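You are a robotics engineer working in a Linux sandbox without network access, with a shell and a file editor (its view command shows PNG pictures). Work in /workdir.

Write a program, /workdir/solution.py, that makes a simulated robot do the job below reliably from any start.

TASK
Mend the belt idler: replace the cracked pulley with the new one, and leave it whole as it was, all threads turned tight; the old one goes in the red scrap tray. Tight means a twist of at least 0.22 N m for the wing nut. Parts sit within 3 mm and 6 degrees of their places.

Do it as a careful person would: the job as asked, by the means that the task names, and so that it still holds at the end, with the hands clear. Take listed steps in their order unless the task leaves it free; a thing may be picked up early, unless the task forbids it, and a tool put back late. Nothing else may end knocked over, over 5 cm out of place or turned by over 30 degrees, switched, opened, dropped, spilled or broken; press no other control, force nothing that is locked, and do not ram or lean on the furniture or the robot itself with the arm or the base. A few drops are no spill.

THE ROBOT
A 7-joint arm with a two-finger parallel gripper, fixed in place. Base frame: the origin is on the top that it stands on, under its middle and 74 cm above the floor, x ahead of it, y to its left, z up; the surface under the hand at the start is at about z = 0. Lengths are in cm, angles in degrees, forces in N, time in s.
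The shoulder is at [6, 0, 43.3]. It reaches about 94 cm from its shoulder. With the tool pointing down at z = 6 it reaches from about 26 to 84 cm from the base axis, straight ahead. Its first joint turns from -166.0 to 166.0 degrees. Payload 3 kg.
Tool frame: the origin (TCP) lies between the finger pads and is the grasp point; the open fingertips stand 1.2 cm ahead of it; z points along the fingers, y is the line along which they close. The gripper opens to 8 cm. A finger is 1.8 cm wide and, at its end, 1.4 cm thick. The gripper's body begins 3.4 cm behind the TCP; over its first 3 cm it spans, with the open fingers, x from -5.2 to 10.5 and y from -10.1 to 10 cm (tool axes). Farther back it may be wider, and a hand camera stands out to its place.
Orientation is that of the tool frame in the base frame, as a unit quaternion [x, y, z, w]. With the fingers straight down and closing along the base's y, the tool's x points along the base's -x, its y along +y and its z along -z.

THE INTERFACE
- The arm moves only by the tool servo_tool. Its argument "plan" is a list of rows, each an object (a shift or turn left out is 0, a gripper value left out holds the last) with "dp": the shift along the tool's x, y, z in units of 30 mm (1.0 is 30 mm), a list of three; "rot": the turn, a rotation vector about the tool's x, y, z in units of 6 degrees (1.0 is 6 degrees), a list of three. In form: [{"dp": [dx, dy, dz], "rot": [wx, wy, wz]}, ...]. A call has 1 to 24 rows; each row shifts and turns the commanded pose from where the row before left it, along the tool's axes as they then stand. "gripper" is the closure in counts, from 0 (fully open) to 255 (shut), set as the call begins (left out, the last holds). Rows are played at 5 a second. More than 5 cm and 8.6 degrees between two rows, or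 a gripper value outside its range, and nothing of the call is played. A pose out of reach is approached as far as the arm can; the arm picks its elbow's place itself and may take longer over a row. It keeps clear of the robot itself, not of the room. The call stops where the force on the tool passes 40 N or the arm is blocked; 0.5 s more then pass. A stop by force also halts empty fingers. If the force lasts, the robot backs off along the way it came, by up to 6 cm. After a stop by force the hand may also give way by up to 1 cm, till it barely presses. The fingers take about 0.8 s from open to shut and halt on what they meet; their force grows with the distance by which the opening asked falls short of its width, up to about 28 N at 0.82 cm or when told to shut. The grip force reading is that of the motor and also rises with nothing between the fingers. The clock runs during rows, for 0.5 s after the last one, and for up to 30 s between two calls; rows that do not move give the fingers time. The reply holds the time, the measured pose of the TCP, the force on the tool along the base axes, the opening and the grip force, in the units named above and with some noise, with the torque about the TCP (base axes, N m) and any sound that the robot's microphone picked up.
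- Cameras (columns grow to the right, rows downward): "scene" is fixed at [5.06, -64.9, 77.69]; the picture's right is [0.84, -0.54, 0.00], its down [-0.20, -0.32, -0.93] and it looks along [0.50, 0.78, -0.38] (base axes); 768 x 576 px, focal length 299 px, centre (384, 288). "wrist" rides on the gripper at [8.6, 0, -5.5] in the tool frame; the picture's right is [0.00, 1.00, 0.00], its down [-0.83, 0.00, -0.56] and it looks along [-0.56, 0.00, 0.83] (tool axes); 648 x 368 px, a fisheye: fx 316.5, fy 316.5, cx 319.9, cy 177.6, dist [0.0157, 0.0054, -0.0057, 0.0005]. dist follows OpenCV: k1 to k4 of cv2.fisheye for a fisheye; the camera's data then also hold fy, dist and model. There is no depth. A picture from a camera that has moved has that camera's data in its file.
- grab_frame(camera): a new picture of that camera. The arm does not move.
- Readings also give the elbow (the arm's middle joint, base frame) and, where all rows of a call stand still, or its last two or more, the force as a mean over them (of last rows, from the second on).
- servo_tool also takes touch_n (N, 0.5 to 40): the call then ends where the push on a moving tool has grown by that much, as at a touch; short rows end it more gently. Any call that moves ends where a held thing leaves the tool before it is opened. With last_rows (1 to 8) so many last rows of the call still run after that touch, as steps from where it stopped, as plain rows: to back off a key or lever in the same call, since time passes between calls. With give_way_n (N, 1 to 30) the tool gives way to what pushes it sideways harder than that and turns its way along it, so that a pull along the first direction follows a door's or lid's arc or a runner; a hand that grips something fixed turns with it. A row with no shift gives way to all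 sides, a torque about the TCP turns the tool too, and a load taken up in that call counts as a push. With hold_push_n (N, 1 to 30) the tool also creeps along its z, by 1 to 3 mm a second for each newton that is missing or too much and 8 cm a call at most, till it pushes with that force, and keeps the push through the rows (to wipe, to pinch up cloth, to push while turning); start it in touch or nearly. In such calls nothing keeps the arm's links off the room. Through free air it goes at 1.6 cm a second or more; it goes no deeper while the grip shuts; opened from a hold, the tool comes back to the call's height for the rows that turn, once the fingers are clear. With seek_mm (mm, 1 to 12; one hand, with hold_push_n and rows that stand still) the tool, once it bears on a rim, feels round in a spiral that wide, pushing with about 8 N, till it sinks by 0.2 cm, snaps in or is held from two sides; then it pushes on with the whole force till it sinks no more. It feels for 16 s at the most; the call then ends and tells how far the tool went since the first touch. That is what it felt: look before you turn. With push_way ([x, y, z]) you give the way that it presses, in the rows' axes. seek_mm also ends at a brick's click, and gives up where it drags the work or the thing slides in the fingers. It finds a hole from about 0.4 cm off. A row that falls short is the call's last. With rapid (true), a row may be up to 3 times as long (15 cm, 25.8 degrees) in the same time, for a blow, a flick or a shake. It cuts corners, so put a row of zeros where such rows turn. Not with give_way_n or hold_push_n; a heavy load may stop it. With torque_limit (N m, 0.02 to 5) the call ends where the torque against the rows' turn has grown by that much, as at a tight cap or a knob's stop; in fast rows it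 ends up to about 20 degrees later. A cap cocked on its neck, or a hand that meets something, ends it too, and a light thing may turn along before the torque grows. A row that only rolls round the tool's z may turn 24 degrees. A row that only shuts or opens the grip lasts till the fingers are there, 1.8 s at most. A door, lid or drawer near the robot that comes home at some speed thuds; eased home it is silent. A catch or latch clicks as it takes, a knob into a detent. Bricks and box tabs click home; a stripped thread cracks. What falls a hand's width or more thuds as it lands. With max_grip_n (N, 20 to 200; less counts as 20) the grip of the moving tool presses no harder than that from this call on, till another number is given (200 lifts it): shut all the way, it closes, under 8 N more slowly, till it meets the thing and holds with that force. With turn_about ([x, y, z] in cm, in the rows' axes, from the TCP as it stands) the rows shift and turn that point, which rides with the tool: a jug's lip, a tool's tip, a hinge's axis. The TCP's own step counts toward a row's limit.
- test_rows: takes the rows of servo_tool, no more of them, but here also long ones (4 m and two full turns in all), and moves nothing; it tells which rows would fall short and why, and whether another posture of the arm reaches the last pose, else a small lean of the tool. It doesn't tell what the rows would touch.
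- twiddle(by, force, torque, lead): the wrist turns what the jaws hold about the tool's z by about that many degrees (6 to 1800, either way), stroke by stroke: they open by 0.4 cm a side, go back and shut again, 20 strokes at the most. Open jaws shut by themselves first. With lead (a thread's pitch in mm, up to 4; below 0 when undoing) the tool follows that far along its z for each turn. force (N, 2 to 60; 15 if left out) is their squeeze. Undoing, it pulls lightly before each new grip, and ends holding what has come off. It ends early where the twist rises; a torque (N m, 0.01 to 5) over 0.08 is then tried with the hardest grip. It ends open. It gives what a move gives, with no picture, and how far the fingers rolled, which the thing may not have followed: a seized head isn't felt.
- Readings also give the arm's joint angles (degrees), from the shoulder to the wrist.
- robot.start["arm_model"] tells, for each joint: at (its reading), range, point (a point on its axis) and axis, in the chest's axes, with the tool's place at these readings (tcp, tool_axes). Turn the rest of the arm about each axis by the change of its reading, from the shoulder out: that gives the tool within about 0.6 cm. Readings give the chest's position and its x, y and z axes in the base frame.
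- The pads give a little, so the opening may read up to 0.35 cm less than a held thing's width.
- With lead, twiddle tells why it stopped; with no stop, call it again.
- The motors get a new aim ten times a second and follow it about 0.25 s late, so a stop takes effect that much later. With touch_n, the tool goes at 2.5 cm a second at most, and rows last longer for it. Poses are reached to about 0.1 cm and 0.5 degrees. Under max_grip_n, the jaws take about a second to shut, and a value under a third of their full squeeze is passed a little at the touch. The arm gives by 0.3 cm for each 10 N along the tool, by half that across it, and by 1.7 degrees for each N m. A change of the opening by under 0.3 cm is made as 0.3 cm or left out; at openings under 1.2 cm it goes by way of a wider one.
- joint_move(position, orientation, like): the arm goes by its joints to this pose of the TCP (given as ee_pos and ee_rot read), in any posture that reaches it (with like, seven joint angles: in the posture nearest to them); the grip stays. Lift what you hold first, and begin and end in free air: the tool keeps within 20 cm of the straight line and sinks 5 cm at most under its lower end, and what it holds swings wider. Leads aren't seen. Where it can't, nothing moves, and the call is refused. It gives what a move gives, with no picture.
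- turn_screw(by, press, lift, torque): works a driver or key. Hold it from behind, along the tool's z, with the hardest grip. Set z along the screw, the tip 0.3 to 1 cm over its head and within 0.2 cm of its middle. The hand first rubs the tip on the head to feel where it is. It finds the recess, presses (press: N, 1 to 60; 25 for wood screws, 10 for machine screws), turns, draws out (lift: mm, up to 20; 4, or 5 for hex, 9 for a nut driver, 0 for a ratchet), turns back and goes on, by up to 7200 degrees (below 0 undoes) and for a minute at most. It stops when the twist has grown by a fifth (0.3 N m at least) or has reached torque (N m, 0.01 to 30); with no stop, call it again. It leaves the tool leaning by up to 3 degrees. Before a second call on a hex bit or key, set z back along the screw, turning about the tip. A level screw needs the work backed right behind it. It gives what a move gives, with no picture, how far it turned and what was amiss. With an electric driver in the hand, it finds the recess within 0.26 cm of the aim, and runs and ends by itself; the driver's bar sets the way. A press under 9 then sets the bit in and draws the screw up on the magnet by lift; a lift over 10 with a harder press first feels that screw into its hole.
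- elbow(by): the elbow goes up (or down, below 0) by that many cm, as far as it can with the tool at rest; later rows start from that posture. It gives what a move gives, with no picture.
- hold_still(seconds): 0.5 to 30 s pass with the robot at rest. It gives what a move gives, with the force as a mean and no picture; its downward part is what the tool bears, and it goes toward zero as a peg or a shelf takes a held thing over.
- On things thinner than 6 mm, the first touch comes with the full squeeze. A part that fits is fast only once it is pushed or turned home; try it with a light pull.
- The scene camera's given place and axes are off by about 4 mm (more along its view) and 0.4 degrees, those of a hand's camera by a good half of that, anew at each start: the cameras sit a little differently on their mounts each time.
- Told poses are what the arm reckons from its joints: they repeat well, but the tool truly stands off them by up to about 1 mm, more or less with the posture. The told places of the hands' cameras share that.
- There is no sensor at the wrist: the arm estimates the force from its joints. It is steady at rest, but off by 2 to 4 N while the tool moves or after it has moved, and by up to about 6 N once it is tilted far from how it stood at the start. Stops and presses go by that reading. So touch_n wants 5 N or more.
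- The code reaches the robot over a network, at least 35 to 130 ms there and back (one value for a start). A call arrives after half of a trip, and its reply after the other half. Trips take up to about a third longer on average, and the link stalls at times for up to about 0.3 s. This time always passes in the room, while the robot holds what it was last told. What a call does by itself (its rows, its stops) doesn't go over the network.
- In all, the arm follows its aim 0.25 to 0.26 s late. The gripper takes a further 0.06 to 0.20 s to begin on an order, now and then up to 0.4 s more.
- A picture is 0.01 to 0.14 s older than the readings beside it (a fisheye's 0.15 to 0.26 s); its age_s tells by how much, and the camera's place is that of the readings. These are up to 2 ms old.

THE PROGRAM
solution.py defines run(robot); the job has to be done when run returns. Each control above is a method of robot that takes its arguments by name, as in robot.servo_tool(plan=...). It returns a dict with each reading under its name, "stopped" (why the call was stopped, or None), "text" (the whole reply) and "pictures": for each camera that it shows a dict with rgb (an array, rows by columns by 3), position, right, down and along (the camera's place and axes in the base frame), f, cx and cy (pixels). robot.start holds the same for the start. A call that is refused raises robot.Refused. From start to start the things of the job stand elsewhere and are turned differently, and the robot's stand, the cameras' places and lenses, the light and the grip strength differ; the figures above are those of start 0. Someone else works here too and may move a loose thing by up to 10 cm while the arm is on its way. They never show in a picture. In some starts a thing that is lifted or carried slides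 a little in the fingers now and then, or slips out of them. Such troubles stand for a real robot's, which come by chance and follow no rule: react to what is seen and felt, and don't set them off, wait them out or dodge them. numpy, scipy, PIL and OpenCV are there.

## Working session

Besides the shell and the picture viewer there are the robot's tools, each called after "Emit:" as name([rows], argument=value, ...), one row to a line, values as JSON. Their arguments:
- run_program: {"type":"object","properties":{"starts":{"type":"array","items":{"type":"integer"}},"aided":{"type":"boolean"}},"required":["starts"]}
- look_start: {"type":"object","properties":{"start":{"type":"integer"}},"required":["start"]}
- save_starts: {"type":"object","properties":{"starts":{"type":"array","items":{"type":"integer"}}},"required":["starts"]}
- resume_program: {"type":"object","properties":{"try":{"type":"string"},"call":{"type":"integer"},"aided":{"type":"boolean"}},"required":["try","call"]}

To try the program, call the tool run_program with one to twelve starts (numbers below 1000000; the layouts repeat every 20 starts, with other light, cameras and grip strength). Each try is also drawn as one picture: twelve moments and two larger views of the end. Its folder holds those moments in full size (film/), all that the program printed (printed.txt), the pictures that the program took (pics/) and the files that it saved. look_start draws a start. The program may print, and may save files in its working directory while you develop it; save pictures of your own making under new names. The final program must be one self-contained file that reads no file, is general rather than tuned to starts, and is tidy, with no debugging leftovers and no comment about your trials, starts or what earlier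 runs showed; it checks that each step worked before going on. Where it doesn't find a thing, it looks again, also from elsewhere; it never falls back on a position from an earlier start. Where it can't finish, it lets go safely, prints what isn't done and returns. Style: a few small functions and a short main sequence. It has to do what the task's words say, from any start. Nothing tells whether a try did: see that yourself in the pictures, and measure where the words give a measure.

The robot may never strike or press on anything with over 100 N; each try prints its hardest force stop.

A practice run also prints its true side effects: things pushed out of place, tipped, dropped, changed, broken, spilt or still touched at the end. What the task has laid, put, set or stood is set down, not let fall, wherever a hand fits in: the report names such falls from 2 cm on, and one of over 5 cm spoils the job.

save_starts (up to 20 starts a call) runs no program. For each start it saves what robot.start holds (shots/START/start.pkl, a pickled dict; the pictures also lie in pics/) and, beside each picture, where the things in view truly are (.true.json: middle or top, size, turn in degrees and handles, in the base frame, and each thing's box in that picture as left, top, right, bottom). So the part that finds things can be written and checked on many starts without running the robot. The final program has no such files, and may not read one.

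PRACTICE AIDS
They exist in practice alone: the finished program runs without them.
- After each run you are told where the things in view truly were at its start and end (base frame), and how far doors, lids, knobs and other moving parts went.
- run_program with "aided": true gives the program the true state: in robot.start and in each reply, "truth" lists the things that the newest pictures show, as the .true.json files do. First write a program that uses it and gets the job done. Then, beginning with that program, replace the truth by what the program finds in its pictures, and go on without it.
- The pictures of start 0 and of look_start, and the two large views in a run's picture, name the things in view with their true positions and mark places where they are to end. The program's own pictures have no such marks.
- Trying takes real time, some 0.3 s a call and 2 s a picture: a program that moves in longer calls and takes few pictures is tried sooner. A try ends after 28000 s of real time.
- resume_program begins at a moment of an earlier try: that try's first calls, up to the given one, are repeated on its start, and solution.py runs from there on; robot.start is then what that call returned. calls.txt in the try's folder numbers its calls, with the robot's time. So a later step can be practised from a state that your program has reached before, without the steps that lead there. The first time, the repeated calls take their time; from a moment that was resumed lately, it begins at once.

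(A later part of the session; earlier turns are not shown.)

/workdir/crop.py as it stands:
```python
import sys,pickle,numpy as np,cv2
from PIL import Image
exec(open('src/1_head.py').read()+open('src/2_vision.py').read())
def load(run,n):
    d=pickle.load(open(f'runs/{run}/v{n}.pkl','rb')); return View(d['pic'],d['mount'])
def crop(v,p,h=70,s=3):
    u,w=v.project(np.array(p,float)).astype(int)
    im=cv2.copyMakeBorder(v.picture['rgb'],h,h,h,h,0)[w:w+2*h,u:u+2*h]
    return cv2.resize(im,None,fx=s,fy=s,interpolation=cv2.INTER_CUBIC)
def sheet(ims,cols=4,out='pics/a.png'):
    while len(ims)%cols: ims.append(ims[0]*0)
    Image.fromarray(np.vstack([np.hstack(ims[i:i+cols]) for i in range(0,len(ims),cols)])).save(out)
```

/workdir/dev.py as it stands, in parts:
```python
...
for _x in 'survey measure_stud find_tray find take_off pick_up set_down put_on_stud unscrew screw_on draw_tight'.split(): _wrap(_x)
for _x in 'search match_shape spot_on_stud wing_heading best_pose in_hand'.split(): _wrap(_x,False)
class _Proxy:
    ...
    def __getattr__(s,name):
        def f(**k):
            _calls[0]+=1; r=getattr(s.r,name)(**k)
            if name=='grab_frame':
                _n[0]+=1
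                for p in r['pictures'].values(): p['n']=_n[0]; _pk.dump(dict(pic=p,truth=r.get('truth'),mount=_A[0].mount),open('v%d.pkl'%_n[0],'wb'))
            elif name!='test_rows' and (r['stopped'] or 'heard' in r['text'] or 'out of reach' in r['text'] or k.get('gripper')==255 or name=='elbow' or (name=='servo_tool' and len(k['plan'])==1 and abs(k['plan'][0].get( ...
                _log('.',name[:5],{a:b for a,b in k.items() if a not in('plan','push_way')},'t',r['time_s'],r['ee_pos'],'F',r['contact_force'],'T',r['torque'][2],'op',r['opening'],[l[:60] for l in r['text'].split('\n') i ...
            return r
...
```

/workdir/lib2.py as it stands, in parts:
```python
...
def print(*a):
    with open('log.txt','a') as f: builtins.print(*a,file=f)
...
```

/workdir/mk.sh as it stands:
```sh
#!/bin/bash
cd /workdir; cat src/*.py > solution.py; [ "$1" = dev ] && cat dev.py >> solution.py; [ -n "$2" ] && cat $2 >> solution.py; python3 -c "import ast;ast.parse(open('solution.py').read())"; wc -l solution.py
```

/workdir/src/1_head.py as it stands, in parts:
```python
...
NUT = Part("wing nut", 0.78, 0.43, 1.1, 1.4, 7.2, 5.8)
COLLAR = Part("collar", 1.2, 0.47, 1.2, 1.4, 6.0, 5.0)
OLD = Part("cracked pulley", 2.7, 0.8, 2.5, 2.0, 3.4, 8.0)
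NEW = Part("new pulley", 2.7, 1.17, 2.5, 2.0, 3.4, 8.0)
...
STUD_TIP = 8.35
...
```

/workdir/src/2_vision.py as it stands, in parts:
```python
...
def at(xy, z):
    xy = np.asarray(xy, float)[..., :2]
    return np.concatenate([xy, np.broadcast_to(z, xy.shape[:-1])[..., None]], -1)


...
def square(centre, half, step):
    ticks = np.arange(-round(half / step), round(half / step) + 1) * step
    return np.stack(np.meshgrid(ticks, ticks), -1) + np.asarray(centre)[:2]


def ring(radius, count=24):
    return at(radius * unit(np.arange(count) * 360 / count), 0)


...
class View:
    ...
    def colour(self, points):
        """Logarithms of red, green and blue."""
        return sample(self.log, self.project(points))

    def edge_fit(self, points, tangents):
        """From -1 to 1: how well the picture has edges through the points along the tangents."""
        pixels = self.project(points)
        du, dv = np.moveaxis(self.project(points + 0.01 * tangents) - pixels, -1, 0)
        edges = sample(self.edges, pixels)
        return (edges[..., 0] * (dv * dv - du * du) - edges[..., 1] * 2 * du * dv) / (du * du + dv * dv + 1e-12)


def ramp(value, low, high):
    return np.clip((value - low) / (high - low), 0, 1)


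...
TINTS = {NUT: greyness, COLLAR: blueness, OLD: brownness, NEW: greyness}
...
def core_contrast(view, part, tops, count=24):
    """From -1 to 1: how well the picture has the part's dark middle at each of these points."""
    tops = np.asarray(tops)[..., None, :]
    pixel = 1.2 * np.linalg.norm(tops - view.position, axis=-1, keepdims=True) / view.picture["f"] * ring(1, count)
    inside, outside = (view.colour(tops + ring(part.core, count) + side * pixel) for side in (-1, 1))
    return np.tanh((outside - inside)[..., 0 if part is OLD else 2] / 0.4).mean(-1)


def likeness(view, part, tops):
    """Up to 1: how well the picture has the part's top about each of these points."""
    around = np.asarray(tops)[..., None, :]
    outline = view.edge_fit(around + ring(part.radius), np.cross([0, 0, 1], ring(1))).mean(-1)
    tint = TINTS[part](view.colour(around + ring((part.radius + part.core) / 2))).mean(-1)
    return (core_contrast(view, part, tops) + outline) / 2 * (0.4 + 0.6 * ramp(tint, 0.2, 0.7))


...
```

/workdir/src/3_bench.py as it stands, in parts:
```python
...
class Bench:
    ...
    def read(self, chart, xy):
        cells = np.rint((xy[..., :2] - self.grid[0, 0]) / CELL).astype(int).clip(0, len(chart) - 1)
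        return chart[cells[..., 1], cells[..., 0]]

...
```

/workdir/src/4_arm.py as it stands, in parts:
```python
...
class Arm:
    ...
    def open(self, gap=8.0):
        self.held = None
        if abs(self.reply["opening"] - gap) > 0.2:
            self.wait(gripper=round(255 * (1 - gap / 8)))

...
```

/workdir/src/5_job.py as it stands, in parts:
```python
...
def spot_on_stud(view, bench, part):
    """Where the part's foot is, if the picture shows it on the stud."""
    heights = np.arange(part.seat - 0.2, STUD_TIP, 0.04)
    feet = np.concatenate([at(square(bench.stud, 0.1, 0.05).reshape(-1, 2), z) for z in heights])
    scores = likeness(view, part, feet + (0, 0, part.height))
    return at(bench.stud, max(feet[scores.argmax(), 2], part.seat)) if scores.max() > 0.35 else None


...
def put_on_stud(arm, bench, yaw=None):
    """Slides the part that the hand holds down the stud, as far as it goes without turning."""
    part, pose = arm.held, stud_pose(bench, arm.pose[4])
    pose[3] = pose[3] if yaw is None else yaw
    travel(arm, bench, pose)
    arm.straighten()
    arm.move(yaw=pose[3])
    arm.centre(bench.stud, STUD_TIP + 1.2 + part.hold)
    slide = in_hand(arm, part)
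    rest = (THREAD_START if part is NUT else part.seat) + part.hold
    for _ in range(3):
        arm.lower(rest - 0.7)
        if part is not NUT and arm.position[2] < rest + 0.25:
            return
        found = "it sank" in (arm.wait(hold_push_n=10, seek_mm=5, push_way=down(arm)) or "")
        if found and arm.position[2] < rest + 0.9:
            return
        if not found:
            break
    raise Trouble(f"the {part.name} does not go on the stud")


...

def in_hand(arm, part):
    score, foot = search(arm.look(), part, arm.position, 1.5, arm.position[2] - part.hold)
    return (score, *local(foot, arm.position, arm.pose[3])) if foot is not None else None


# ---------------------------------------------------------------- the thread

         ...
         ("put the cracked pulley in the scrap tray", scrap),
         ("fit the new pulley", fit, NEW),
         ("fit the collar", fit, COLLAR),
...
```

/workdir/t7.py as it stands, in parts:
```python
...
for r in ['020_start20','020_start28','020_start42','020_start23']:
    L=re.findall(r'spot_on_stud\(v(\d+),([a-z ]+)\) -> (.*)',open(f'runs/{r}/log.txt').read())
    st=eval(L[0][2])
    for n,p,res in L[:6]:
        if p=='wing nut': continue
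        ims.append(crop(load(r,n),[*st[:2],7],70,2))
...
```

View /workdir/pics/a.png

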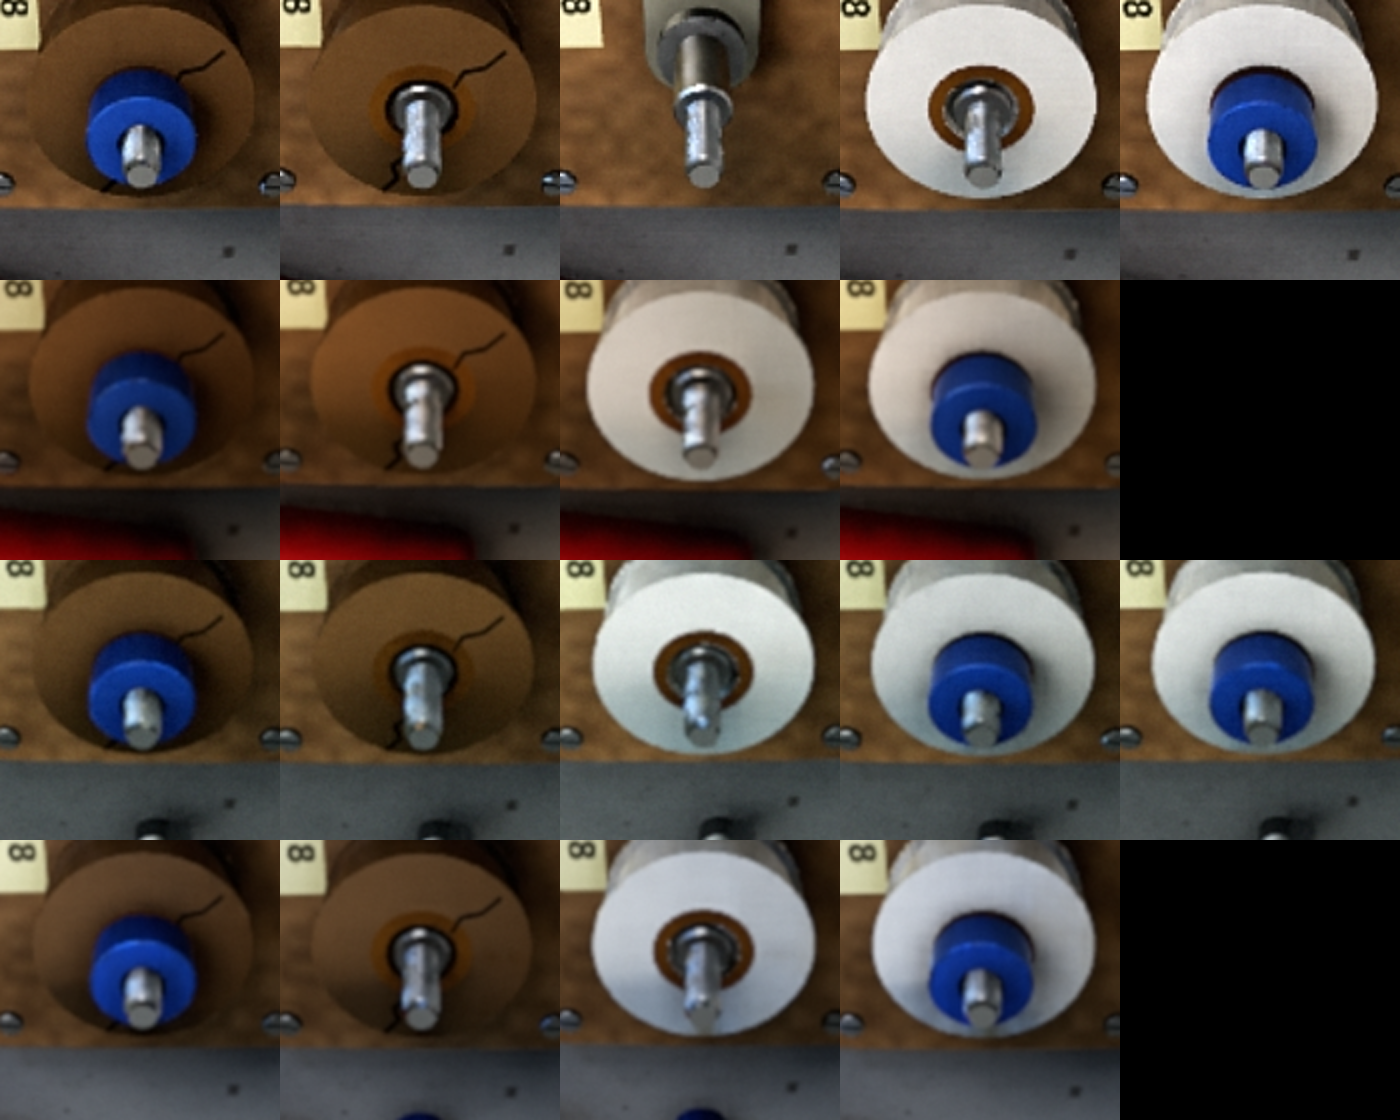

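```bash
cd /workdir; cat > t8.py <<'E'
exec(open('crop.py').read())
import re,glob,collections
res=collections.defaultdict(list)
def sc(view,part,stud):
    heights = np.arange(part.seat - 0.2, STUD_TIP, 0.04)
    feet = np.concatenate([at(square(stud, 0.1, 0.05).reshape(-1, 2), z) for z in heights])
    tops=feet+(0,0,part.height); around=tops[:,None]
    outline = view.edge_fit(around + ring(part.radius), np.cross([0, 0, 1], ring(1))).mean(-1)
    tint = TINTS[part](view.colour(around + ring((part.radius + part.core) / 2))).mean(-1)
    a=likeness(view,part,tops); b=outline*ramp(tint,0.2,0.7)
    return a.max(),feet[a.argmax(),2],b.max(),feet[b.argmax(),2]
for f in sorted(glob.glob('runs/02*/log.txt')+glob.glob('runs/019*/log.txt')):
    r=f.split('/')[1]
    L=re.findall(r'spot_on_stud\(v(\d+),([a-z ]+)\) -> (.*)',open(f).read())
    st=eval(L[0][2])[:2]; seen=set()
    for n,p,out in L:
        k=p+('2' if 'new pulley' in seen and p in('collar','wing nut') else '')
        if out=='None' and p!='collar': k='empty'
        seen.add(p)
        v=load(r,n)
        for part in (NUT,COLLAR,OLD,NEW): res[k,part.name].append(sc(v,part,st))
for k,v in res.items():
    v=np.array(v); print('%-15s %-15s'%k,len(v),' '.join('%.2f..%.2f |'%(a,b) for a,b in zip(v.min(0),v.max(0))))
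E
python3 t8.py
```

```text
wing nut        wing nut        12 0.58..0.73 | 7.16..7.84 | 0.50..0.59 | 7.00..7.60 |
wing nut        collar          12 0.14..0.37 | 5.84..7.12 | 0.06..0.28 | 5.80..6.04 |
wing nut        cracked pulley  12 0.25..0.42 | 3.20..3.52 | 0.53..0.77 | 3.20..3.44 |
wing nut        new pulley      12 0.08..0.22 | 3.20..7.40 | 0.08..0.41 | 3.20..8.32 |
collar          wing nut        11 0.04..0.16 | 7.00..8.32 | 0.09..0.32 | 7.00..8.32 |
collar          collar          11 0.41..0.63 | 5.92..6.20 | 0.83..0.92 | 5.92..6.16 |
collar          cracked pulley  11 0.34..0.42 | 3.20..3.36 | 0.67..0.80 | 3.20..3.40 |
collar          new pulley      11 0.07..0.15 | 3.20..8.08 | 0.06..0.23 | 5.56..8.32 |
cracked pulley  wing nut        11 0.04..0.16 | 7.28..8.32 | 0.06..0.33 | 7.00..8.32 |
cracked pulley  collar          11 0.01..0.06 | 7.12..7.92 | -0.00..-0.00 | 5.80..5.80 |
cracked pulley  cracked pulley  11 0.58..0.77 | 3.24..3.52 | 0.69..0.83 | 3.20..3.44 |
cracked pulley  new pulley      11 0.19..0.28 | 3.20..3.48 | 0.05..0.25 | 5.52..8.32 |
new pulley      wing nut        11 0.21..0.31 | 7.00..7.08 | 0.15..0.26 | 7.00..8.32 |
new pulley      collar          11 0.03..0.08 | 6.28..6.92 | -0.00..-0.00 | 5.80..5.80 |
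new pulley      cracked pulley  11 0.23..0.31 | 3.20..3.48 | 0.04..0.10 | 4.60..7.76 |
new pulley      new pulley      11 0.79..0.93 | 3.28..3.52 | 0.73..0.96 | 3.24..3.52 |
collar2         wing nut        12 0.08..0.27 | 7.00..7.20 | 0.15..0.28 | 7.00..8.32 |
collar2         collar          12 0.28..0.58 | 5.84..6.20 | 0.73..0.86 | 5.80..6.08 |
collar2         cracked pulley  12 0.18..0.21 | 3.20..3.36 | 0.01..0.07 | 4.60..8.16 |
collar2         new pulley      12 0.57..0.67 | 3.36..3.56 | 0.70..0.93 | 3.28..3.56 |
wing nut2       wing nut        9 0.54..0.78 | 7.04..7.36 | 0.36..0.72 | 7.00..7.40 |
wing nut2       collar          9 0.13..0.18 | 6.92..7.12 | 0.03..0.16 | 5.80..6.00 |
wing nut2       cracked pulley  9 0.13..0.19 | 3.20..3.56 | -0.00..0.07 | 3.20..8.24 |
wing nut2       new pulley      9 0.47..0.62 | 3.20..3.52 | 0.47..0.85 | 3.24..3.56 |
empty           wing nut        1 0.06..0.06 | 7.64..7.64 | 0.04..0.04 | 8.32..8.32 |
empty           collar          1 0.01..0.01 | 7.80..7.80 | -0.00..-0.00 | 5.80..5.80 |
empty           cracked pulley  1 0.22..0.22 | 3.80..3.80 | 0.19..0.19 | 4.00..4.00 |
empty           new pulley      1 0.06..0.06 | 7.04..7.04 | 0.13..0.13 | 7.16..7.16 |
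```

```bash
cd /workdir; python3 - <<'E'
p='src/2_vision.py'; s=open(p).read()
s=s.replace('''def likeness(view, part, tops):
    """Up to 1: how well the picture has the part's top about each of these points."""
''','''def likeness(view, part, tops, hollow=True):
    """Up to 1: how well the picture has the part's top about each of these points."""
''')
s=s.replace('''    return (core_contrast(view, part, tops) + outline) / 2 * (0.4 + 0.6 * ramp(tint, 0.2, 0.7))
''','''    if not hollow:
        return outline * ramp(tint, 0.2, 0.7)
    return (core_contrast(view, part, tops) + outline) / 2 * (0.4 + 0.6 * ramp(tint, 0.2, 0.7))
''')
open(p,'w').write(s)
p='src/5_job.py'; s=open(p).read()
s=s.replace("likeness(view, part, feet + (0, 0, part.height))","likeness(view, part, feet + (0, 0, part.height), hollow=part is NUT)")
s=s.replace("if scores.max() > 0.35 else None","if scores.max() > 0.42 else None")
s=s.replace('''    slide = in_hand(arm, part)
''','')
s=s[:s.index('def in_hand')]+s[s.index('# ---------------------------------------------------------------- the thread'):]
open(p,'w').write(s)
p='dev.py'; s=open(p).read()
s=s.replace(" in_hand'","'").replace("'op',r['opening'],","'op',r['opening'],'j3',r['joint angles'][2],")
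open(p,'w').write(s)
E
bash mk.sh dev
cat > rep.sh <<'E'
#!/bin/bash
# troubles per run
for d in runs/$1*; do echo "== $d $(tail -1 $d/log.txt) $(cat $d/printed.txt)"; grep -n '!!\|heard\|left the\|out of reach' $d/log.txt | grep -v elbow | cut -c1-170 | head -${2:-8}; done
E
```

```text
933 solution.py
```

Emit:
run_program(starts=[31,32,33,34,35,36,37,38,39,40,41,48])

```text
start 31: the program ran to its end; ended at 578 s after 369 calls; force stops 0; side effects: none; picture: runs/021_start31/film.png
truly, at the start (base frame, cm): new pulley middle [40.1, 9.5, 1.3], turned -177.0 degrees; spacer collar middle [35.7, 37.1, 6.6], turned 45.0 degrees; wing nut middle [35.7, 37.1, 8.4], turned 45.0 degrees; cracked pulley middle [35.7, 37.1, 4.7], turned 45.0 degrees; red scrap tray top [60.3, 55.3, 0.4], turned 15.0 degrees; leaflet middle [23.2, 63.9, 13.3], turned 58.0 degrees
truly, at the end (base frame, cm): new pulley middle [35.7, 37.2, 4.7], turned -42.0 degrees; spacer collar middle [35.7, 37.1, 6.6], turned -108.0 degrees; wing nut middle [35.7, 37.1, 8.4], turned 152.0 degrees; cracked pulley middle [60.0, 54.2, 1.7], turned 90.0 degrees; red scrap tray top [60.3, 55.3, 0.4], turned 15.0 degrees; leaflet middle [23.2, 63.9, 13.3], turned 58.0 degrees; scrap tray middle [60.3, 55.3, 1.8], turned 15.0 degrees; ribbon reel middle [44.5, 0.7, 0.9], turned 36.0 degrees

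start 32: the program ran to its end; ended at 541 s after 356 calls; force stops 0; side effects: none; picture: runs/021_start32/film.png
truly, at the start (base frame, cm): new pulley middle [49.1, -2.3, 1.3], turned -1.0 degrees; spacer collar middle [56.5, 16.0, 6.6], turned 0.0 degrees; wing nut middle [56.5, 16.0, 8.4], turned 0.0 degrees; cracked pulley middle [56.5, 16.0, 4.7], turned 0.0 degrees; red scrap tray top [84.6, 7.3, 0.4], turned -22.0 degrees; ribbon reel middle [37.0, -16.0, 0.9], turned -9.0 degrees
truly, at the end (base frame, cm): new pulley middle [56.5, 16.0, 4.7], turned -31.0 degrees; spacer collar middle [56.5, 15.9, 6.6], turned 0.0 degrees; wing nut middle [56.5, 16.0, 8.4], turned 155.0 degrees; cracked pulley middle [84.2, 7.5, 1.7], turned 60.0 degrees; red scrap tray top [84.6, 7.3, 0.4], turned -22.0 degrees; leaflet middle [48.5, 36.6, 13.3], turned -1.0 degrees; scrap tray middle [84.6, 7.3, 1.8], turned -22.0 degrees; ribbon reel middle [37.0, -16.0, 0.9], turned -9.0 degrees

start 33: the program ran to its end; ended at 541 s after 362 calls; force stops 0; side effects: none; picture: runs/021_start33/film.png
truly, at the start (base frame, cm): new pulley middle [57.2, 10.1, 1.3], turned 137.0 degrees; spacer collar middle [56.5, 26.0, 6.6], turned 0.0 degrees; wing nut middle [56.5, 26.0, 8.4], turned 0.0 degrees; cracked pulley middle [56.5, 26.0, 4.7], turned 0.0 degrees; red scrap tray top [85.3, 19.8, 0.4], turned -27.0 degrees; leaflet middle [53.7, 62.6, 13.3], turned -5.0 degrees; ribbon reel middle [37.0, -6.0, 0.9], turned -9.0 degrees
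truly, at the end (base frame, cm): new pulley middle [56.6, 26.0, 4.7], turned 152.0 degrees; spacer collar middle [56.6, 26.0, 6.6], turned -90.0 degrees; wing nut middle [56.5, 26.0, 8.4], turned 131.0 degrees; cracked pulley middle [83.9, 19.8, 1.7], turned 30.0 degrees; red scrap tray top [85.3, 19.8, 0.4], turned -27.0 degrees; scrap tray middle [85.3, 19.8, 1.8], turned -27.0 degrees; leaflet middle [53.7, 62.6, 13.3], turned -5.0 degrees; ribbon reel middle [37.0, -6.0, 0.9], turned -9.0 degrees

start 34: the program ran to its end; ended at 560 s after 360 calls; force stops 0; side effects: none; picture: runs/021_start34/film.png
truly, at the start (base frame, cm): new pulley middle [3.0, 42.9, 1.3], turned 84.0 degrees; spacer collar middle [21.6, 58.3, 6.6], turned 45.0 degrees; wing nut middle [21.6, 58.3, 8.4], turned 45.0 degrees; cracked pulley middle [21.6, 58.3, 4.7], turned 45.0 degrees; red scrap tray top [35.9, 73.5, 0.4], turned 80.0 degrees; leaflet middle [1.4, 80.5, 13.3], turned 54.0 degrees; oil can middle [-46.0, 48.8, 7.9], turned 57.0 degrees
truly, at the end (base frame, cm): new pulley middle [21.6, 58.4, 4.7], turned 69.0 degrees; spacer collar middle [21.6, 58.3, 6.6], turned 44.0 degrees; wing nut middle [21.6, 58.3, 8.4], turned -134.0 degrees; cracked pulley middle [35.0, 73.2, 1.7], turned 15.0 degrees; red scrap tray top [35.9, 73.5, 0.4], turned 80.0 degrees; scrap tray middle [35.9, 73.5, 1.8], turned 80.0 degrees; leaflet middle [1.4, 80.5, 13.3], turned 54.0 degrees; ribbon reel middle [30.4, 21.9, 0.9], turned 36.0 degrees

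start 35: the program ran to its end; ended at 398 s after 307 calls; force stops 0; side effects: none; picture: runs/021_start35/film.png
truly, at the start (base frame, cm): new pulley middle [57.7, 30.4, 1.3], turned -73.0 degrees; spacer collar middle [56.5, 21.0, 6.6], turned 0.0 degrees; wing nut middle [56.5, 21.0, 8.4], turned 0.0 degrees; cracked pulley middle [56.5, 21.0, 4.7], turned 0.0 degrees; red scrap tray top [78.5, 14.0, 0.4], turned 1.0 degrees; leaflet middle [51.5, 48.2, 13.3], turned 7.0 degrees; oil can middle [2.0, 62.0, 7.9], turned 12.0 degrees
truly, at the end (base frame, cm): new pulley middle [57.7, 30.4, 1.3], turned -73.0 degrees; spacer collar middle [49.5, 7.9, 0.6], turned 30.0 degrees; wing nut middle [59.0, 9.5, 1.2], turned 98.0 degrees; cracked pulley middle [78.4, 14.1, 1.7], turned -60.0 degrees; red scrap tray top [78.5, 14.0, 0.4], turned 1.0 degrees; leaflet middle [51.5, 48.2, 13.3], turned 7.0 degrees; scrap tray middle [78.5, 14.0, 1.8], turned 1.0 degrees
Stopped: something is in the way of the new pulley. Not done: fit the new pulley; fit the collar; fit and tighten the wing nut.

start 36: the program ran to its end; ended at 555 s after 375 calls; force stops 0; side effects: none; picture: runs/021_start36/film.png
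truly, at the start (base frame, cm): new pulley middle [28.7, -2.9, 1.3], turned 19.0 degrees; spacer collar middle [54.8, -18.0, 6.6], turned -45.0 degrees; wing nut middle [54.8, -18.0, 8.4], turned -45.0 degrees; cracked pulley middle [54.8, -18.0, 4.7], turned -45.0 degrees; red scrap tray top [68.8, -33.9, 0.4], turned -65.0 degrees; scrap tray middle [68.8, -33.9, 1.8], turned -65.0 degrees; ribbon reel middle [18.4, -26.9, 0.9], turned -54.0 degrees; leaflet middle [69.8, 4.2, 13.3], turned -24.0 degrees
truly, at the end (base frame, cm): new pulley middle [54.9, -18.0, 4.7], turned -11.0 degrees; spacer collar middle [54.8, -18.1, 6.6], turned -46.0 degrees; wing nut middle [54.8, -18.0, 8.4], turned 125.0 degrees; cracked pulley middle [69.0, -33.8, 1.7], turned -15.0 degrees; red scrap tray top [68.8, -33.9, 0.4], turned -65.0 degrees; leaflet middle [69.8, 4.2, 13.3], turned -24.0 degrees; scrap tray middle [68.8, -33.9, 1.8], turned -65.0 degrees; ribbon reel middle [18.4, -26.9, 0.9], turned -54.0 degrees

start 37: the program ran to its end; ended at 571 s after 368 calls; force stops 0; side effects: none; picture: runs/021_start37/film.png
truly, at the start (base frame, cm): new pulley middle [36.6, 23.0, 1.3], turned 49.0 degrees; spacer collar middle [35.7, 44.2, 6.6], turned 45.0 degrees; wing nut middle [35.7, 44.2, 8.4], turned 45.0 degrees; cracked pulley middle [35.7, 44.2, 4.7], turned 45.0 degrees; red scrap tray top [59.5, 55.3, 0.4], turned 84.0 degrees; ribbon reel middle [44.5, 7.8, 0.9], turned 36.0 degrees; scrap tray middle [59.5, 55.3, 1.8], turned 84.0 degrees
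truly, at the end (base frame, cm): new pulley middle [35.7, 44.3, 4.7], turned 19.0 degrees; spacer collar middle [35.7, 44.1, 6.6], turned 48.0 degrees; wing nut middle [35.7, 44.2, 8.4], turned 19.0 degrees; cracked pulley middle [58.6, 55.4, 1.7], turned 15.0 degrees; red scrap tray top [59.5, 55.3, 0.4], turned 84.0 degrees; leaflet middle [8.3, 58.8, 13.3], turned 61.0 degrees; scrap tray middle [59.5, 55.3, 1.8], turned 84.0 degrees; ribbon reel middle [44.5, 7.8, 0.9], turned 36.0 degrees

start 38: the program ran to its end; ended at 568 s after 378 calls; force stops 0; side effects: none; picture: runs/021_start38/film.png
truly, at the start (base frame, cm): new pulley middle [33.8, 18.1, 1.3], turned -169.0 degrees; spacer collar middle [56.5, 26.0, 6.6], turned 0.0 degrees; wing nut middle [56.5, 26.0, 8.4], turned 0.0 degrees; cracked pulley middle [56.5, 26.0, 4.7], turned 0.0 degrees; red scrap tray top [76.4, 23.1, 0.4], turned 39.0 degrees; scrap tray middle [76.4, 23.1, 1.8], turned 39.0 degrees
truly, at the end (base frame, cm): new pulley middle [56.6, 26.0, 4.7], turned 176.0 degrees; spacer collar middle [56.5, 26.1, 6.6], turned -48.0 degrees; wing nut middle [56.5, 26.0, 8.4], turned 170.0 degrees; cracked pulley middle [76.2, 22.9, 1.7], turned -15.0 degrees; red scrap tray top [76.4, 23.1, 0.4], turned 39.0 degrees; scrap tray middle [76.4, 23.1, 1.8], turned 39.0 degrees; leaflet middle [57.2, 54.4, 13.3], turned -14.0 degrees; ribbon reel middle [37.0, -6.0, 0.9], turned -9.0 degrees

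start 39: the program crashed; ended at 288 s after 256 calls; force stops 0; side effects: none; picture: runs/021_start39/film.png
truly, at the start (base frame, cm): new pulley middle [27.1, 66.1, 1.3], turned 53.0 degrees; spacer collar middle [26.0, 43.5, 6.6], turned -90.0 degrees; wing nut middle [26.0, 43.5, 8.4], turned -90.0 degrees; cracked pulley middle [26.0, 43.5, 4.7], turned -90.0 degrees; red scrap tray top [26.8, 23.4, 0.4], turned -78.0 degrees; ribbon reel middle [-6.0, 63.0, 0.9], turned -99.0 degrees
truly, at the end (base frame, cm): new pulley middle [27.1, 66.1, 1.3], turned 53.0 degrees; spacer collar middle [13.6, 50.5, 0.6], turned 180.0 degrees; wing nut middle [13.5, 41.9, 1.2], turned -172.0 degrees; cracked pulley middle [26.9, 23.2, 1.7], turned -15.0 degrees; red scrap tray top [26.8, 23.4, 0.4], turned -78.0 degrees; scrap tray middle [26.8, 23.4, 1.8], turned -78.0 degrees; leaflet middle [57.0, 35.5, 13.3], turned -101.0 degrees
Stopped: the hand did not get there (out of reach). Not done: fit the new pulley; fit the collar; fit and tighten the wing nut.
Traceback (most recent call last):
  File "solution.py", line 933, in run
    _run(_Proxy(robot)); _log('END',_A[0].reply['time_s'],_A[0].mount.round(2))
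    ~~~~^^^^^^^^^^^^^^^
  File "solution.py", line 884, in run
    arm.move(z=max(arm.pose[2], 25))
    ~~~~~~~~^^^^^^^^^^^^^^^^^^^^^^^^
  File "solution.py", line 423, in move
    return self.follow(line(self.pose, goal, step)[1:], **options)
           ~~~~~~~~~~~^^^^^^^^^^^^^^^^^^^^^^^^^^^^^^^^^^^^^^^^^^^^
  File "solution.py", line 415, in follow
    stopped = self.play(rows, **options)
  File "solution.py", line 408, in play
    raise Trouble(f"the hand did not get there ({stopped or 'out of reach'})")
<run_path>.Trouble: the hand did not get there (out of reach)

start 40: the program crashed; ended at 571 s after 357 calls; force stops 0; side effects: none; picture: runs/021_start40/film.png
truly, at the start (base frame, cm): new pulley middle [32.0, 9.5, 1.3], turned -173.0 degrees; spacer collar middle [56.5, 21.0, 6.6], turned 0.0 degrees; wing nut middle [56.5, 21.0, 8.4], turned 0.0 degrees; cracked pulley middle [56.5, 21.0, 4.7], turned 0.0 degrees; red scrap tray top [76.4, 12.1, 0.4], turned -24.0 degrees; leaflet middle [48.1, 53.8, 13.3], turned -5.0 degrees
truly, at the end (base frame, cm): new pulley middle [56.5, 21.0, 4.7], turned 142.0 degrees; spacer collar middle [56.6, 21.0, 6.6], turned -62.0 degrees; wing nut middle [56.5, 21.0, 8.4], turned -10.0 degrees; cracked pulley middle [76.5, 12.4, 1.7], turned 50.0 degrees; red scrap tray top [76.4, 12.1, 0.4], turned -24.0 degrees; scrap tray middle [76.4, 12.1, 1.8], turned -24.0 degrees; leaflet middle [48.1, 53.8, 13.3], turned -5.0 degrees; ribbon reel middle [37.0, -11.0, 0.9], turned -9.0 degrees
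Stopped: row 1 steps farther than a row can; nothing moved. Not done: fit and tighten the wing nut.
Traceback (most recent call last):
  File "solution.py", line 933, in run
    _run(_Proxy(robot)); _log('END',_A[0].reply['time_s'],_A[0].mount.round(2))
    ~~~~^^^^^^^^^^^^^^^
  File "solution.py", line 883, in run
    arm.open()
    ~~~~~~~~^^
  File "solution.py", line 454, in open
    self.wait(gripper=round(255 * (1 - gap / 8)))
    ~~~~~~~~~^^^^^^^^^^^^^^^^^^^^^^^^^^^^^^^^^^^^
  File "solution.py", line 449, in wait
    return self.play([{"dp": [0, 0, 0]}] * 3, **options)
           ~~~~~~~~~^^^^^^^^^^^^^^^^^^^^^^^^^^^^^^^^^^^^
  File "solution.py", line 408, in play
    raise Trouble(f"the hand did not get there ({stopped or 'out of reach'})")
<run_path>.Trouble: the hand did not get there (out of reach)

start 41: the program ran to its end; ended at 578 s after 399 calls; force stops 0; side effects: none; picture: runs/021_start41/film.png
truly, at the start (base frame, cm): new pulley middle [6.2, 35.8, 1.3], turned -36.0 degrees; spacer collar middle [21.6, 51.3, 6.6], turned 45.0 degrees; wing nut middle [21.6, 51.3, 8.4], turned 45.0 degrees; cracked pulley middle [21.6, 51.3, 4.7], turned 45.0 degrees; red scrap tray top [43.2, 56.2, 0.4], turned 85.0 degrees; leaflet middle [1.8, 69.8, 13.3], turned 54.0 degrees; scrap tray middle [43.2, 56.2, 1.8], turned 85.0 degrees
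truly, at the end (base frame, cm): new pulley middle [21.6, 51.3, 4.7], turned -51.0 degrees; spacer collar middle [21.6, 51.3, 6.6], turned 43.0 degrees; wing nut middle [21.6, 51.3, 8.4], turned -3.0 degrees; cracked pulley middle [43.4, 56.5, 1.7], turned 30.0 degrees; red scrap tray top [43.2, 56.2, 0.4], turned 85.0 degrees; leaflet middle [1.8, 69.8, 13.3], turned 54.0 degrees; scrap tray middle [43.2, 56.2, 1.8], turned 85.0 degrees; ribbon reel middle [30.4, 14.8, 0.9], turned 36.0 degrees

start 48: the program ran to its end; ended at 565 s after 376 calls; force stops 0; side effects: none; picture: runs/021_start48/film.png
truly, at the start (base frame, cm): new pulley middle [27.6, 29.3, 1.3], turned 176.0 degrees; spacer collar middle [56.5, 26.0, 6.6], turned 0.0 degrees; wing nut middle [56.5, 26.0, 8.4], turned 0.0 degrees; cracked pulley middle [56.5, 26.0, 4.7], turned 0.0 degrees; red scrap tray top [74.0, 20.8, 0.4], turned -8.0 degrees; ribbon reel middle [37.0, -6.0, 0.9], turned -9.0 degrees
truly, at the end (base frame, cm): new pulley middle [56.5, 26.0, 4.7], turned 116.0 degrees; spacer collar middle [56.5, 26.0, 6.6], turned -91.0 degrees; wing nut middle [56.5, 26.0, 8.4], turned -2.0 degrees; cracked pulley middle [74.0, 21.0, 1.7], turned 45.0 degrees; red scrap tray top [74.0, 20.8, 0.4], turned -8.0 degrees; scrap tray middle [74.0, 20.8, 1.8], turned -8.0 degrees; leaflet middle [61.4, 58.2, 13.3], turned -17.0 degrees; ribbon reel middle [37.0, -6.0, 0.9], turned -9.0 degrees
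```

```bash
cd /workdir; bash rep.sh 021 5; echo; grep -v "gripper': 255" runs/021_start35/log.txt | cut -c1-210 | grep -n -A22 'find(new pulley)' | head -40; echo; tail -32 runs/021_start39/log.txt | cut -c1-250; echo; tail -12 runs/021_start40/log.txt | cut -c1-250
```

```text
== runs/021_start31 END 578.0 [-0.08 -0.07 -0.14  0.    0.06  0.06] 
106: !! pick_up Trouble the collar has moved
== runs/021_start32 END 540.7 [ 0.17 -0.02  0.06 -0.05  0.09  0.02] 
== runs/021_start33 END 540.8 [-0.05  0.13  0.62 -0.09 -0.13 -0.09] 
== runs/021_start34 END 560.3 [-0.06  0.   -0.14  0.05  0.08  0.07] 
== runs/021_start35 END 398.4 [ 0.02  0.05  0.45 -0.08  0.17  0.1 ] Stopped: something is in the way of the new pulley. Not done: fit the new pulley; fit the collar; fit and tighten the wing nut.
88: !! pick_up Trouble something is in the way of the new pulley
99: !! pick_up Trouble something is in the way of the new pulley
110: !! pick_up Trouble something is in the way of the new pulley
121: !! pick_up Trouble something is in the way of the new pulley
132: !! pick_up Trouble something is in the way of the new pulley
== runs/021_start36 END 555.5 [ 0.09  0.04 -0.04  0.    0.05  0.02] 
== runs/021_start37 END 571.2 [ 0.13  0.03  0.69 -0.05  0.02 -0.01] 
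101: !! pick_up Trouble the collar has moved
== runs/021_start38 END 568.1 [ 0.25 -0.29 -0.21  0.09  0.18  0.07] 
103: !! pick_up Trouble the collar has moved
== runs/021_start39 . servo {} t 288.2 [26.76, 23.23, 15.0] F [0.9, 0.0, -0.8] T 0.09 op 8.01 j3 -105.3 ['out of reach, approached as far as the arm can: row 1 (row 1'] Stopped: the hand did not get there (out of reach). Not done: fit the new pulley; fit the collar; fit and tighten the wing nut.
Traceback (most recent call last):
  File "solution.py", line 933, in run
    _run(_Proxy(robot)); _log('END',_A[0].reply['time_s'],_A[0].mount.round(2))
    ~~~~^^^^^^^^^^^^^^^
  File "solution.py", line 884, in run
    arm.move(z=max(arm.pose[2], 25))
    ~~~~~~~~^^^^^^^^^^^^^^^^^^^^^^^^
  File "solution.py", line 423, in move
    return self.follow(line(self.pose, goal, step)[1:], **options)
           ~~~~~~~~~~~^^^^^^^^^^^^^^^^^^^^^^^^^^^^^^^^^^^^^^^^^^^^
  File "solution.py", line 415, in follow
    stopped = self.play(rows, **options)
  File "solution.py", line 408, in play
    raise Trouble(f"the hand did not get there ({stopped or 'out of reach'})")
<run_path>.Trouble: the hand did not get there (out of reach)
79: !! best_pose Trouble the place of the new pulley is out of reach
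80: !! find Trouble the place of the new pulley is out of reach
82: . servo {} t 282.8 [26.76, 23.22, 15.01] F [1.0, 0.1, -0.7] T 0.07 op 8.01 j3 -105.3 ['out of reach, approached as far as the arm can: row 2 (row 2']
83: !! find Trouble the hand did not get there (out of reach)
85: . servo {} t 283.6 [26.76, 23.23, 15.0] F [0.9, 0.1, -0.7] T 0.08 op 8.01 j3 -105.3 ['out of reach, approached as far as the arm can: row 1 (row 1']
== runs/021_start40  !! find Refused row 1 steps farther than a row can; nothing moved Stopped: row 1 steps farther than a row can; nothing moved. Not done: fit and tighten the wing nut.
Traceback (most recent call last):
  File "solution.py", line 933, in run
    _run(_Proxy(robot)); _log('END',_A[0].reply['time_s'],_A[0].mount.round(2))
    ~~~~^^^^^^^^^^^^^^^
  File "solution.py", line 883, in run
    arm.open()
    ~~~~~~~~^^
  File "solution.py", line 454, in open
    self.wait(gripper=round(255 * (1 - gap / 8)))
    ~~~~~~~~~^^^^^^^^^^^^^^^^^^^^^^^^^^^^^^^^^^^^
  File "solution.py", line 449, in wait
    return self.play([{"dp": [0, 0, 0]}] * 3, **options)
           ~~~~~~~~~^^^^^^^^^^^^^^^^^^^^^^^^^^^^^^^^^^^^
  File "solution.py", line 408, in play
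    raise Trouble(f"the hand did not get there ({stopped or 'out of reach'})")
<run_path>.Trouble: the hand did not get there (out of reach)
44: . servo {} t 208.1 [57.57, 14.09, 6.34] F [1.6, 0.2, 1.2] T 0.13 op 0.0 j3 -10.0 ['stopped in row 4: the held thing left the tool; the commande']
45: !! set_down Trouble the wing nut slipped
71: . servo {} t 275.5 [56.53, 21.14, 11.01] F [-0.9, 0.0, -0.4] T 0.06 op 2.67 j3 -32.0 ['stopped in row 19: the held thing left the tool; the command']
72: !! take_off Trouble the cracked pulley slipped
75: !! set_down Trouble the cracked pulley slipped
== runs/021_start41 END 577.5 [ 0.21  0.09  0.73 -0.06 -0.07 -0.07] 
== runs/021_start48 END 564.6 [ 0.13  0.18  0.51 -0.13  0.22  0.14] 

63:> find(new pulley) #190
64- = best_pose(new pulley,([57.81, 30.49, 0.0]),8.00) -> [57.81, 30.49, 2.0, 225.0, 15.0]
65- = search(v21,new pulley,[57.81, 30.49, 0.0],14,0) -> (0.99,[57.76, 30.46, 0.0])
66- = search(v21,new pulley,[57.81, 30.49, 0.0],14,1.50) -> (0.59,[58.18, 30.88, 1.5])
67-= find -> ([57.76, 30.46, 0.0],v21)
68-> pick_up(new pulley,[57.76, 30.46, 0.0],v21) #195
69- = best_pose(new pulley,([57.76, 30.46, 0.0]),8.00) -> [57.76, 30.46, 2.0, 225.0, 15.0]
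70- = search(v22,new pulley,[57.76, 30.46, 0.0],1.50,0.00) -> (0.99,[57.79, 30.46, 0.0])
71- . servo {'touch_n': 7} t 306.3 [57.8, 30.49, 3.15] F [-0.4, -0.7, 0.1] T -0.02 op 8.0 j3 -124.5 ['stopped in row 8: the force on the tool changed by as much a']
72- . servo {'touch_n': 7} t 307.4 [57.83, 30.45, 3.2] F [0.4, -0.3, -0.3] T -0.03 op 8.0 j3 -124.4 ['stopped in row 3: the force on the tool changed by as much a']
73- !! pick_up Trouble something is in the way of the new pulley
74:> find(new pulley) #205
75- = best_pose(new pulley,([57.76, 30.46, 0.0]),8.00) -> [57.76, 30.46, 2.0, 225.0, 15.0]
76- = search(v23,new pulley,[57.76, 30.46, 0.0],14,0) -> (0.99,[57.79, 30.48, 0.0])
77- = search(v23,new pulley,[57.76, 30.46, 0.0],14,1.50) -> (0.55,[58.21, 30.88, 1.5])
78-= find -> ([57.79, 30.48, 0.0],v23)
79-> pick_up(new pulley,[57.79, 30.48, 0.0],v23) #210
80- = best_pose(new pulley,([57.79, 30.48, 0.0]),8.00) -> [57.79, 30.48, 2.0, 225.0, 15.0]
81- = search(v24,new pulley,[57.79, 30.48, 0.0],1.50,0.00) -> (0.99,[57.79, 30.5, 0.0])
82- . servo {'touch_n': 7} t 320.9 [57.76, 30.48, 3.19] F [0.2, -1.0, 0.8] T -0.05 op 8.0 j3 -124.4 ['stopped in row 7: the force on the tool changed by as much a']
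83- . servo {'touch_n': 7} t 322.1 [57.76, 30.48, 3.17] F [0.7, -1.6, 0.3] T -0.11 op 8.0 j3 -124.5 ['stopped in row 3: the force on the tool changed by as much a']
84- !! pick_up Trouble something is in the way of the new pulley
85:> find(new pulley) #222
86- = best_pose(new pulley,([57.79, 30.48, 0.0]),8.00) -> [57.79, 30.48, 2.0, 225.0, 15.0]
87- = search(v25,new pulley,[57.79, 30.48, 0.0],14,0) -> (0.99,[57.77, 30.47, 0.0])
88- = search(v25,new pulley,[57.79, 30.48, 0.0],14,1.50) -> (0.60,[58.18, 30.88, 1.5])
89-= find -> ([57.77, 30.47, 0.0],v25)
90-> pick_up(new pulley,[57.77, 30.47, 0.0],v25) #227
91- = best_pose(new pulley,([57.77, 30.47, 0.0]),8.00) -> [57.77, 30.47, 2.0, 225.0, 15.0]
92- = search(v26,new pulley,[57.77, 30.47, 0.0],1.50,0.00) -> (0.99,[57.78, 30.46, 0.0])
93- . servo {'touch_n': 7} t 332.4 [57.8, 30.46, 3.22] F [0.9, -0.5, 0.1] T -0.01 op 8.0 j3 -124.4 ['stopped in row 6: the force on the tool changed by as much a']
94- . servo {'touch_n': 7} t 333.6 [57.83, 30.46, 3.16] F [-0.1, -0.5, 0.2] T -0.12 op 8.0 j3 -124.5 ['stopped in row 3: the force on the tool changed by as much a']
95- !! pick_up Trouble something is in the way of the new pulley
96:> find(new pulley) #235
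97- = best_pose(new pulley,([57.77, 30.47, 0.0]),8.00) -> [57.77, 30.47, 2.0, 225.0, 15.0]
98- = search(v27,new pulley,[57.77, 30.47, 0.0],14,0) -> (0.99,[57.78, 30.47, 0.0])
99- = search(v27,new pulley,[57.77, 30.47, 0.0],14,1.50) -> (0.57,[58.19, 30.88, 1.5])
100-= find -> ([57.78, 30.47, 0.0],v27)
101-> pick_up(new pulley,[57.78, 30.47, 0.0],v27) #240
102- = best_pose(new pulley,([57.78, 30.47, 0.0]),8.00) -> [57.78, 30.47, 2.0, 225.0, 15.0]

 . servo {'touch_n': 7} t 270.6 [26.81, 23.22, 2.38] F [0.1, 0.3, -2.1] T 0.28 op 5.39 j3 -129.1 ['stopped in row 24: the force on the tool changed by as much ']
> find(cracked pulley) #182
 = best_pose(cracked pulley,([26.78, 23.24, 0.4]),8.00) -> [26.78, 23.24, 2.4, 165.0, 0.0]
 = search(v20,cracked pulley,[26.78, 23.24, 0.4],14,0) -> (0.82,[26.67, 23.26, 0.0])
 = search(v20,cracked pulley,[26.78, 23.24, 0.4],14,1.50) -> (0.51,[27.43, 23.03, 1.5])
 = search(v20,cracked pulley,[26.67, 23.26, 0.0],2.50,0.40) -> (0.85,[26.87, 23.19, 0.4])
= find -> ([26.87, 23.19, 0.4],v20)
> find(new pulley) #188
 !! best_pose Trouble the place of the new pulley is out of reach
 !! find Trouble the place of the new pulley is out of reach
> find(new pulley) #248
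 . servo {} t 282.8 [26.76, 23.22, 15.01] F [1.0, 0.1, -0.7] T 0.07 op 8.01 j3 -105.3 ['out of reach, approached as far as the arm can: row 2 (row 2']
 !! find Trouble the hand did not get there (out of reach)
> find(new pulley) #249
 . servo {} t 283.6 [26.76, 23.23, 15.0] F [0.9, 0.1, -0.7] T 0.08 op 8.01 j3 -105.3 ['out of reach, approached as far as the arm can: row 1 (row 1']
 !! find Trouble the hand did not get there (out of reach)
> find(new pulley) #250
 . servo {} t 284.4 [26.76, 23.23, 15.0] F [0.9, 0.0, -0.8] T 0.08 op 8.01 j3 -105.3 ['out of reach, approached as far as the arm can: row 1 (row 1']
 !! find Trouble the hand did not get there (out of reach)
> find(new pulley) #251
 . servo {} t 285.1 [26.76, 23.22, 15.0] F [0.9, 0.0, -0.9] T 0.07 op 8.01 j3 -105.3 ['out of reach, approached as far as the arm can: row 1 (row 1']
 !! find Trouble the hand did not get there (out of reach)
> find(new pulley) #252
 . servo {} t 285.9 [26.76, 23.23, 15.0] F [0.8, 0.0, -0.7] T 0.08 op 8.01 j3 -105.3 ['out of reach, approached as far as the arm can: row 1 (row 1']
 !! find Trouble the hand did not get there (out of reach)
> find(new pulley) #253
 . servo {} t 286.7 [26.76, 23.22, 15.0] F [0.9, 0.0, -0.7] T 0.08 op 8.01 j3 -105.3 ['out of reach, approached as far as the arm can: row 1 (row 1']
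 !! find Trouble the hand did not get there (out of reach)
> find(new pulley) #254
 . servo {} t 287.4 [26.76, 23.23, 15.0] F [0.8, 0.0, -0.9] T 0.08 op 8.01 j3 -105.3 ['out of reach, approached as far as the arm can: row 1 (row 1']
 !! find Trouble the hand did not get there (out of reach)
. servo {} t 288.2 [26.76, 23.23, 15.0] F [0.9, 0.0, -0.8] T 0.09 op 8.01 j3 -105.3 ['out of reach, approached as far as the arm can: row 1 (row 1']

  . servo {} t 560.3 [56.41, 21.15, 8.78] F [-4.3, -0.3, 6.6] T 0.31 op 1.68 j3 -17.7 []
  . servo {} t 561.1 [56.42, 21.14, 8.78] F [-5.1, -0.3, 6.7] T 0.35 op 1.72 j3 -18.1 []
  . servo {} t 561.9 [56.42, 21.13, 8.78] F [-5.2, -1.0, 6.4] T 0.43 op 1.72 j3 -17.7 []
  . servo {} t 562.8 [56.41, 21.13, 8.77] F [-4.8, -1.2, 6.4] T 0.36 op 1.72 j3 -18.1 []
  . servo {} t 563.6 [56.41, 21.13, 8.77] F [-5.0, -0.9, 6.4] T 0.55 op 1.72 j3 -18.5 []
  . servo {} t 564.4 [56.4, 21.13, 8.76] F [-5.4, -0.7, 6.2] T 0.53 op 1.75 j3 -18.1 []
  . servo {} t 565.2 [56.39, 21.13, 8.75] F [-5.0, -0.1, 6.8] T 0.47 op 1.75 j3 -18.2 []
  . servo {} t 566.1 [56.38, 21.14, 8.75] F [-5.8, -0.5, 6.8] T 0.59 op 1.78 j3 -18.3 []
  . servo {} t 566.9 [56.38, 21.14, 8.74] F [-4.9, -1.0, 7.8] T 0.56 op 1.78 j3 -18.3 []
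 = draw_tight -> True
> find(wing nut) #355
 !! find Refused row 1 steps farther than a row can; nothing moved
```

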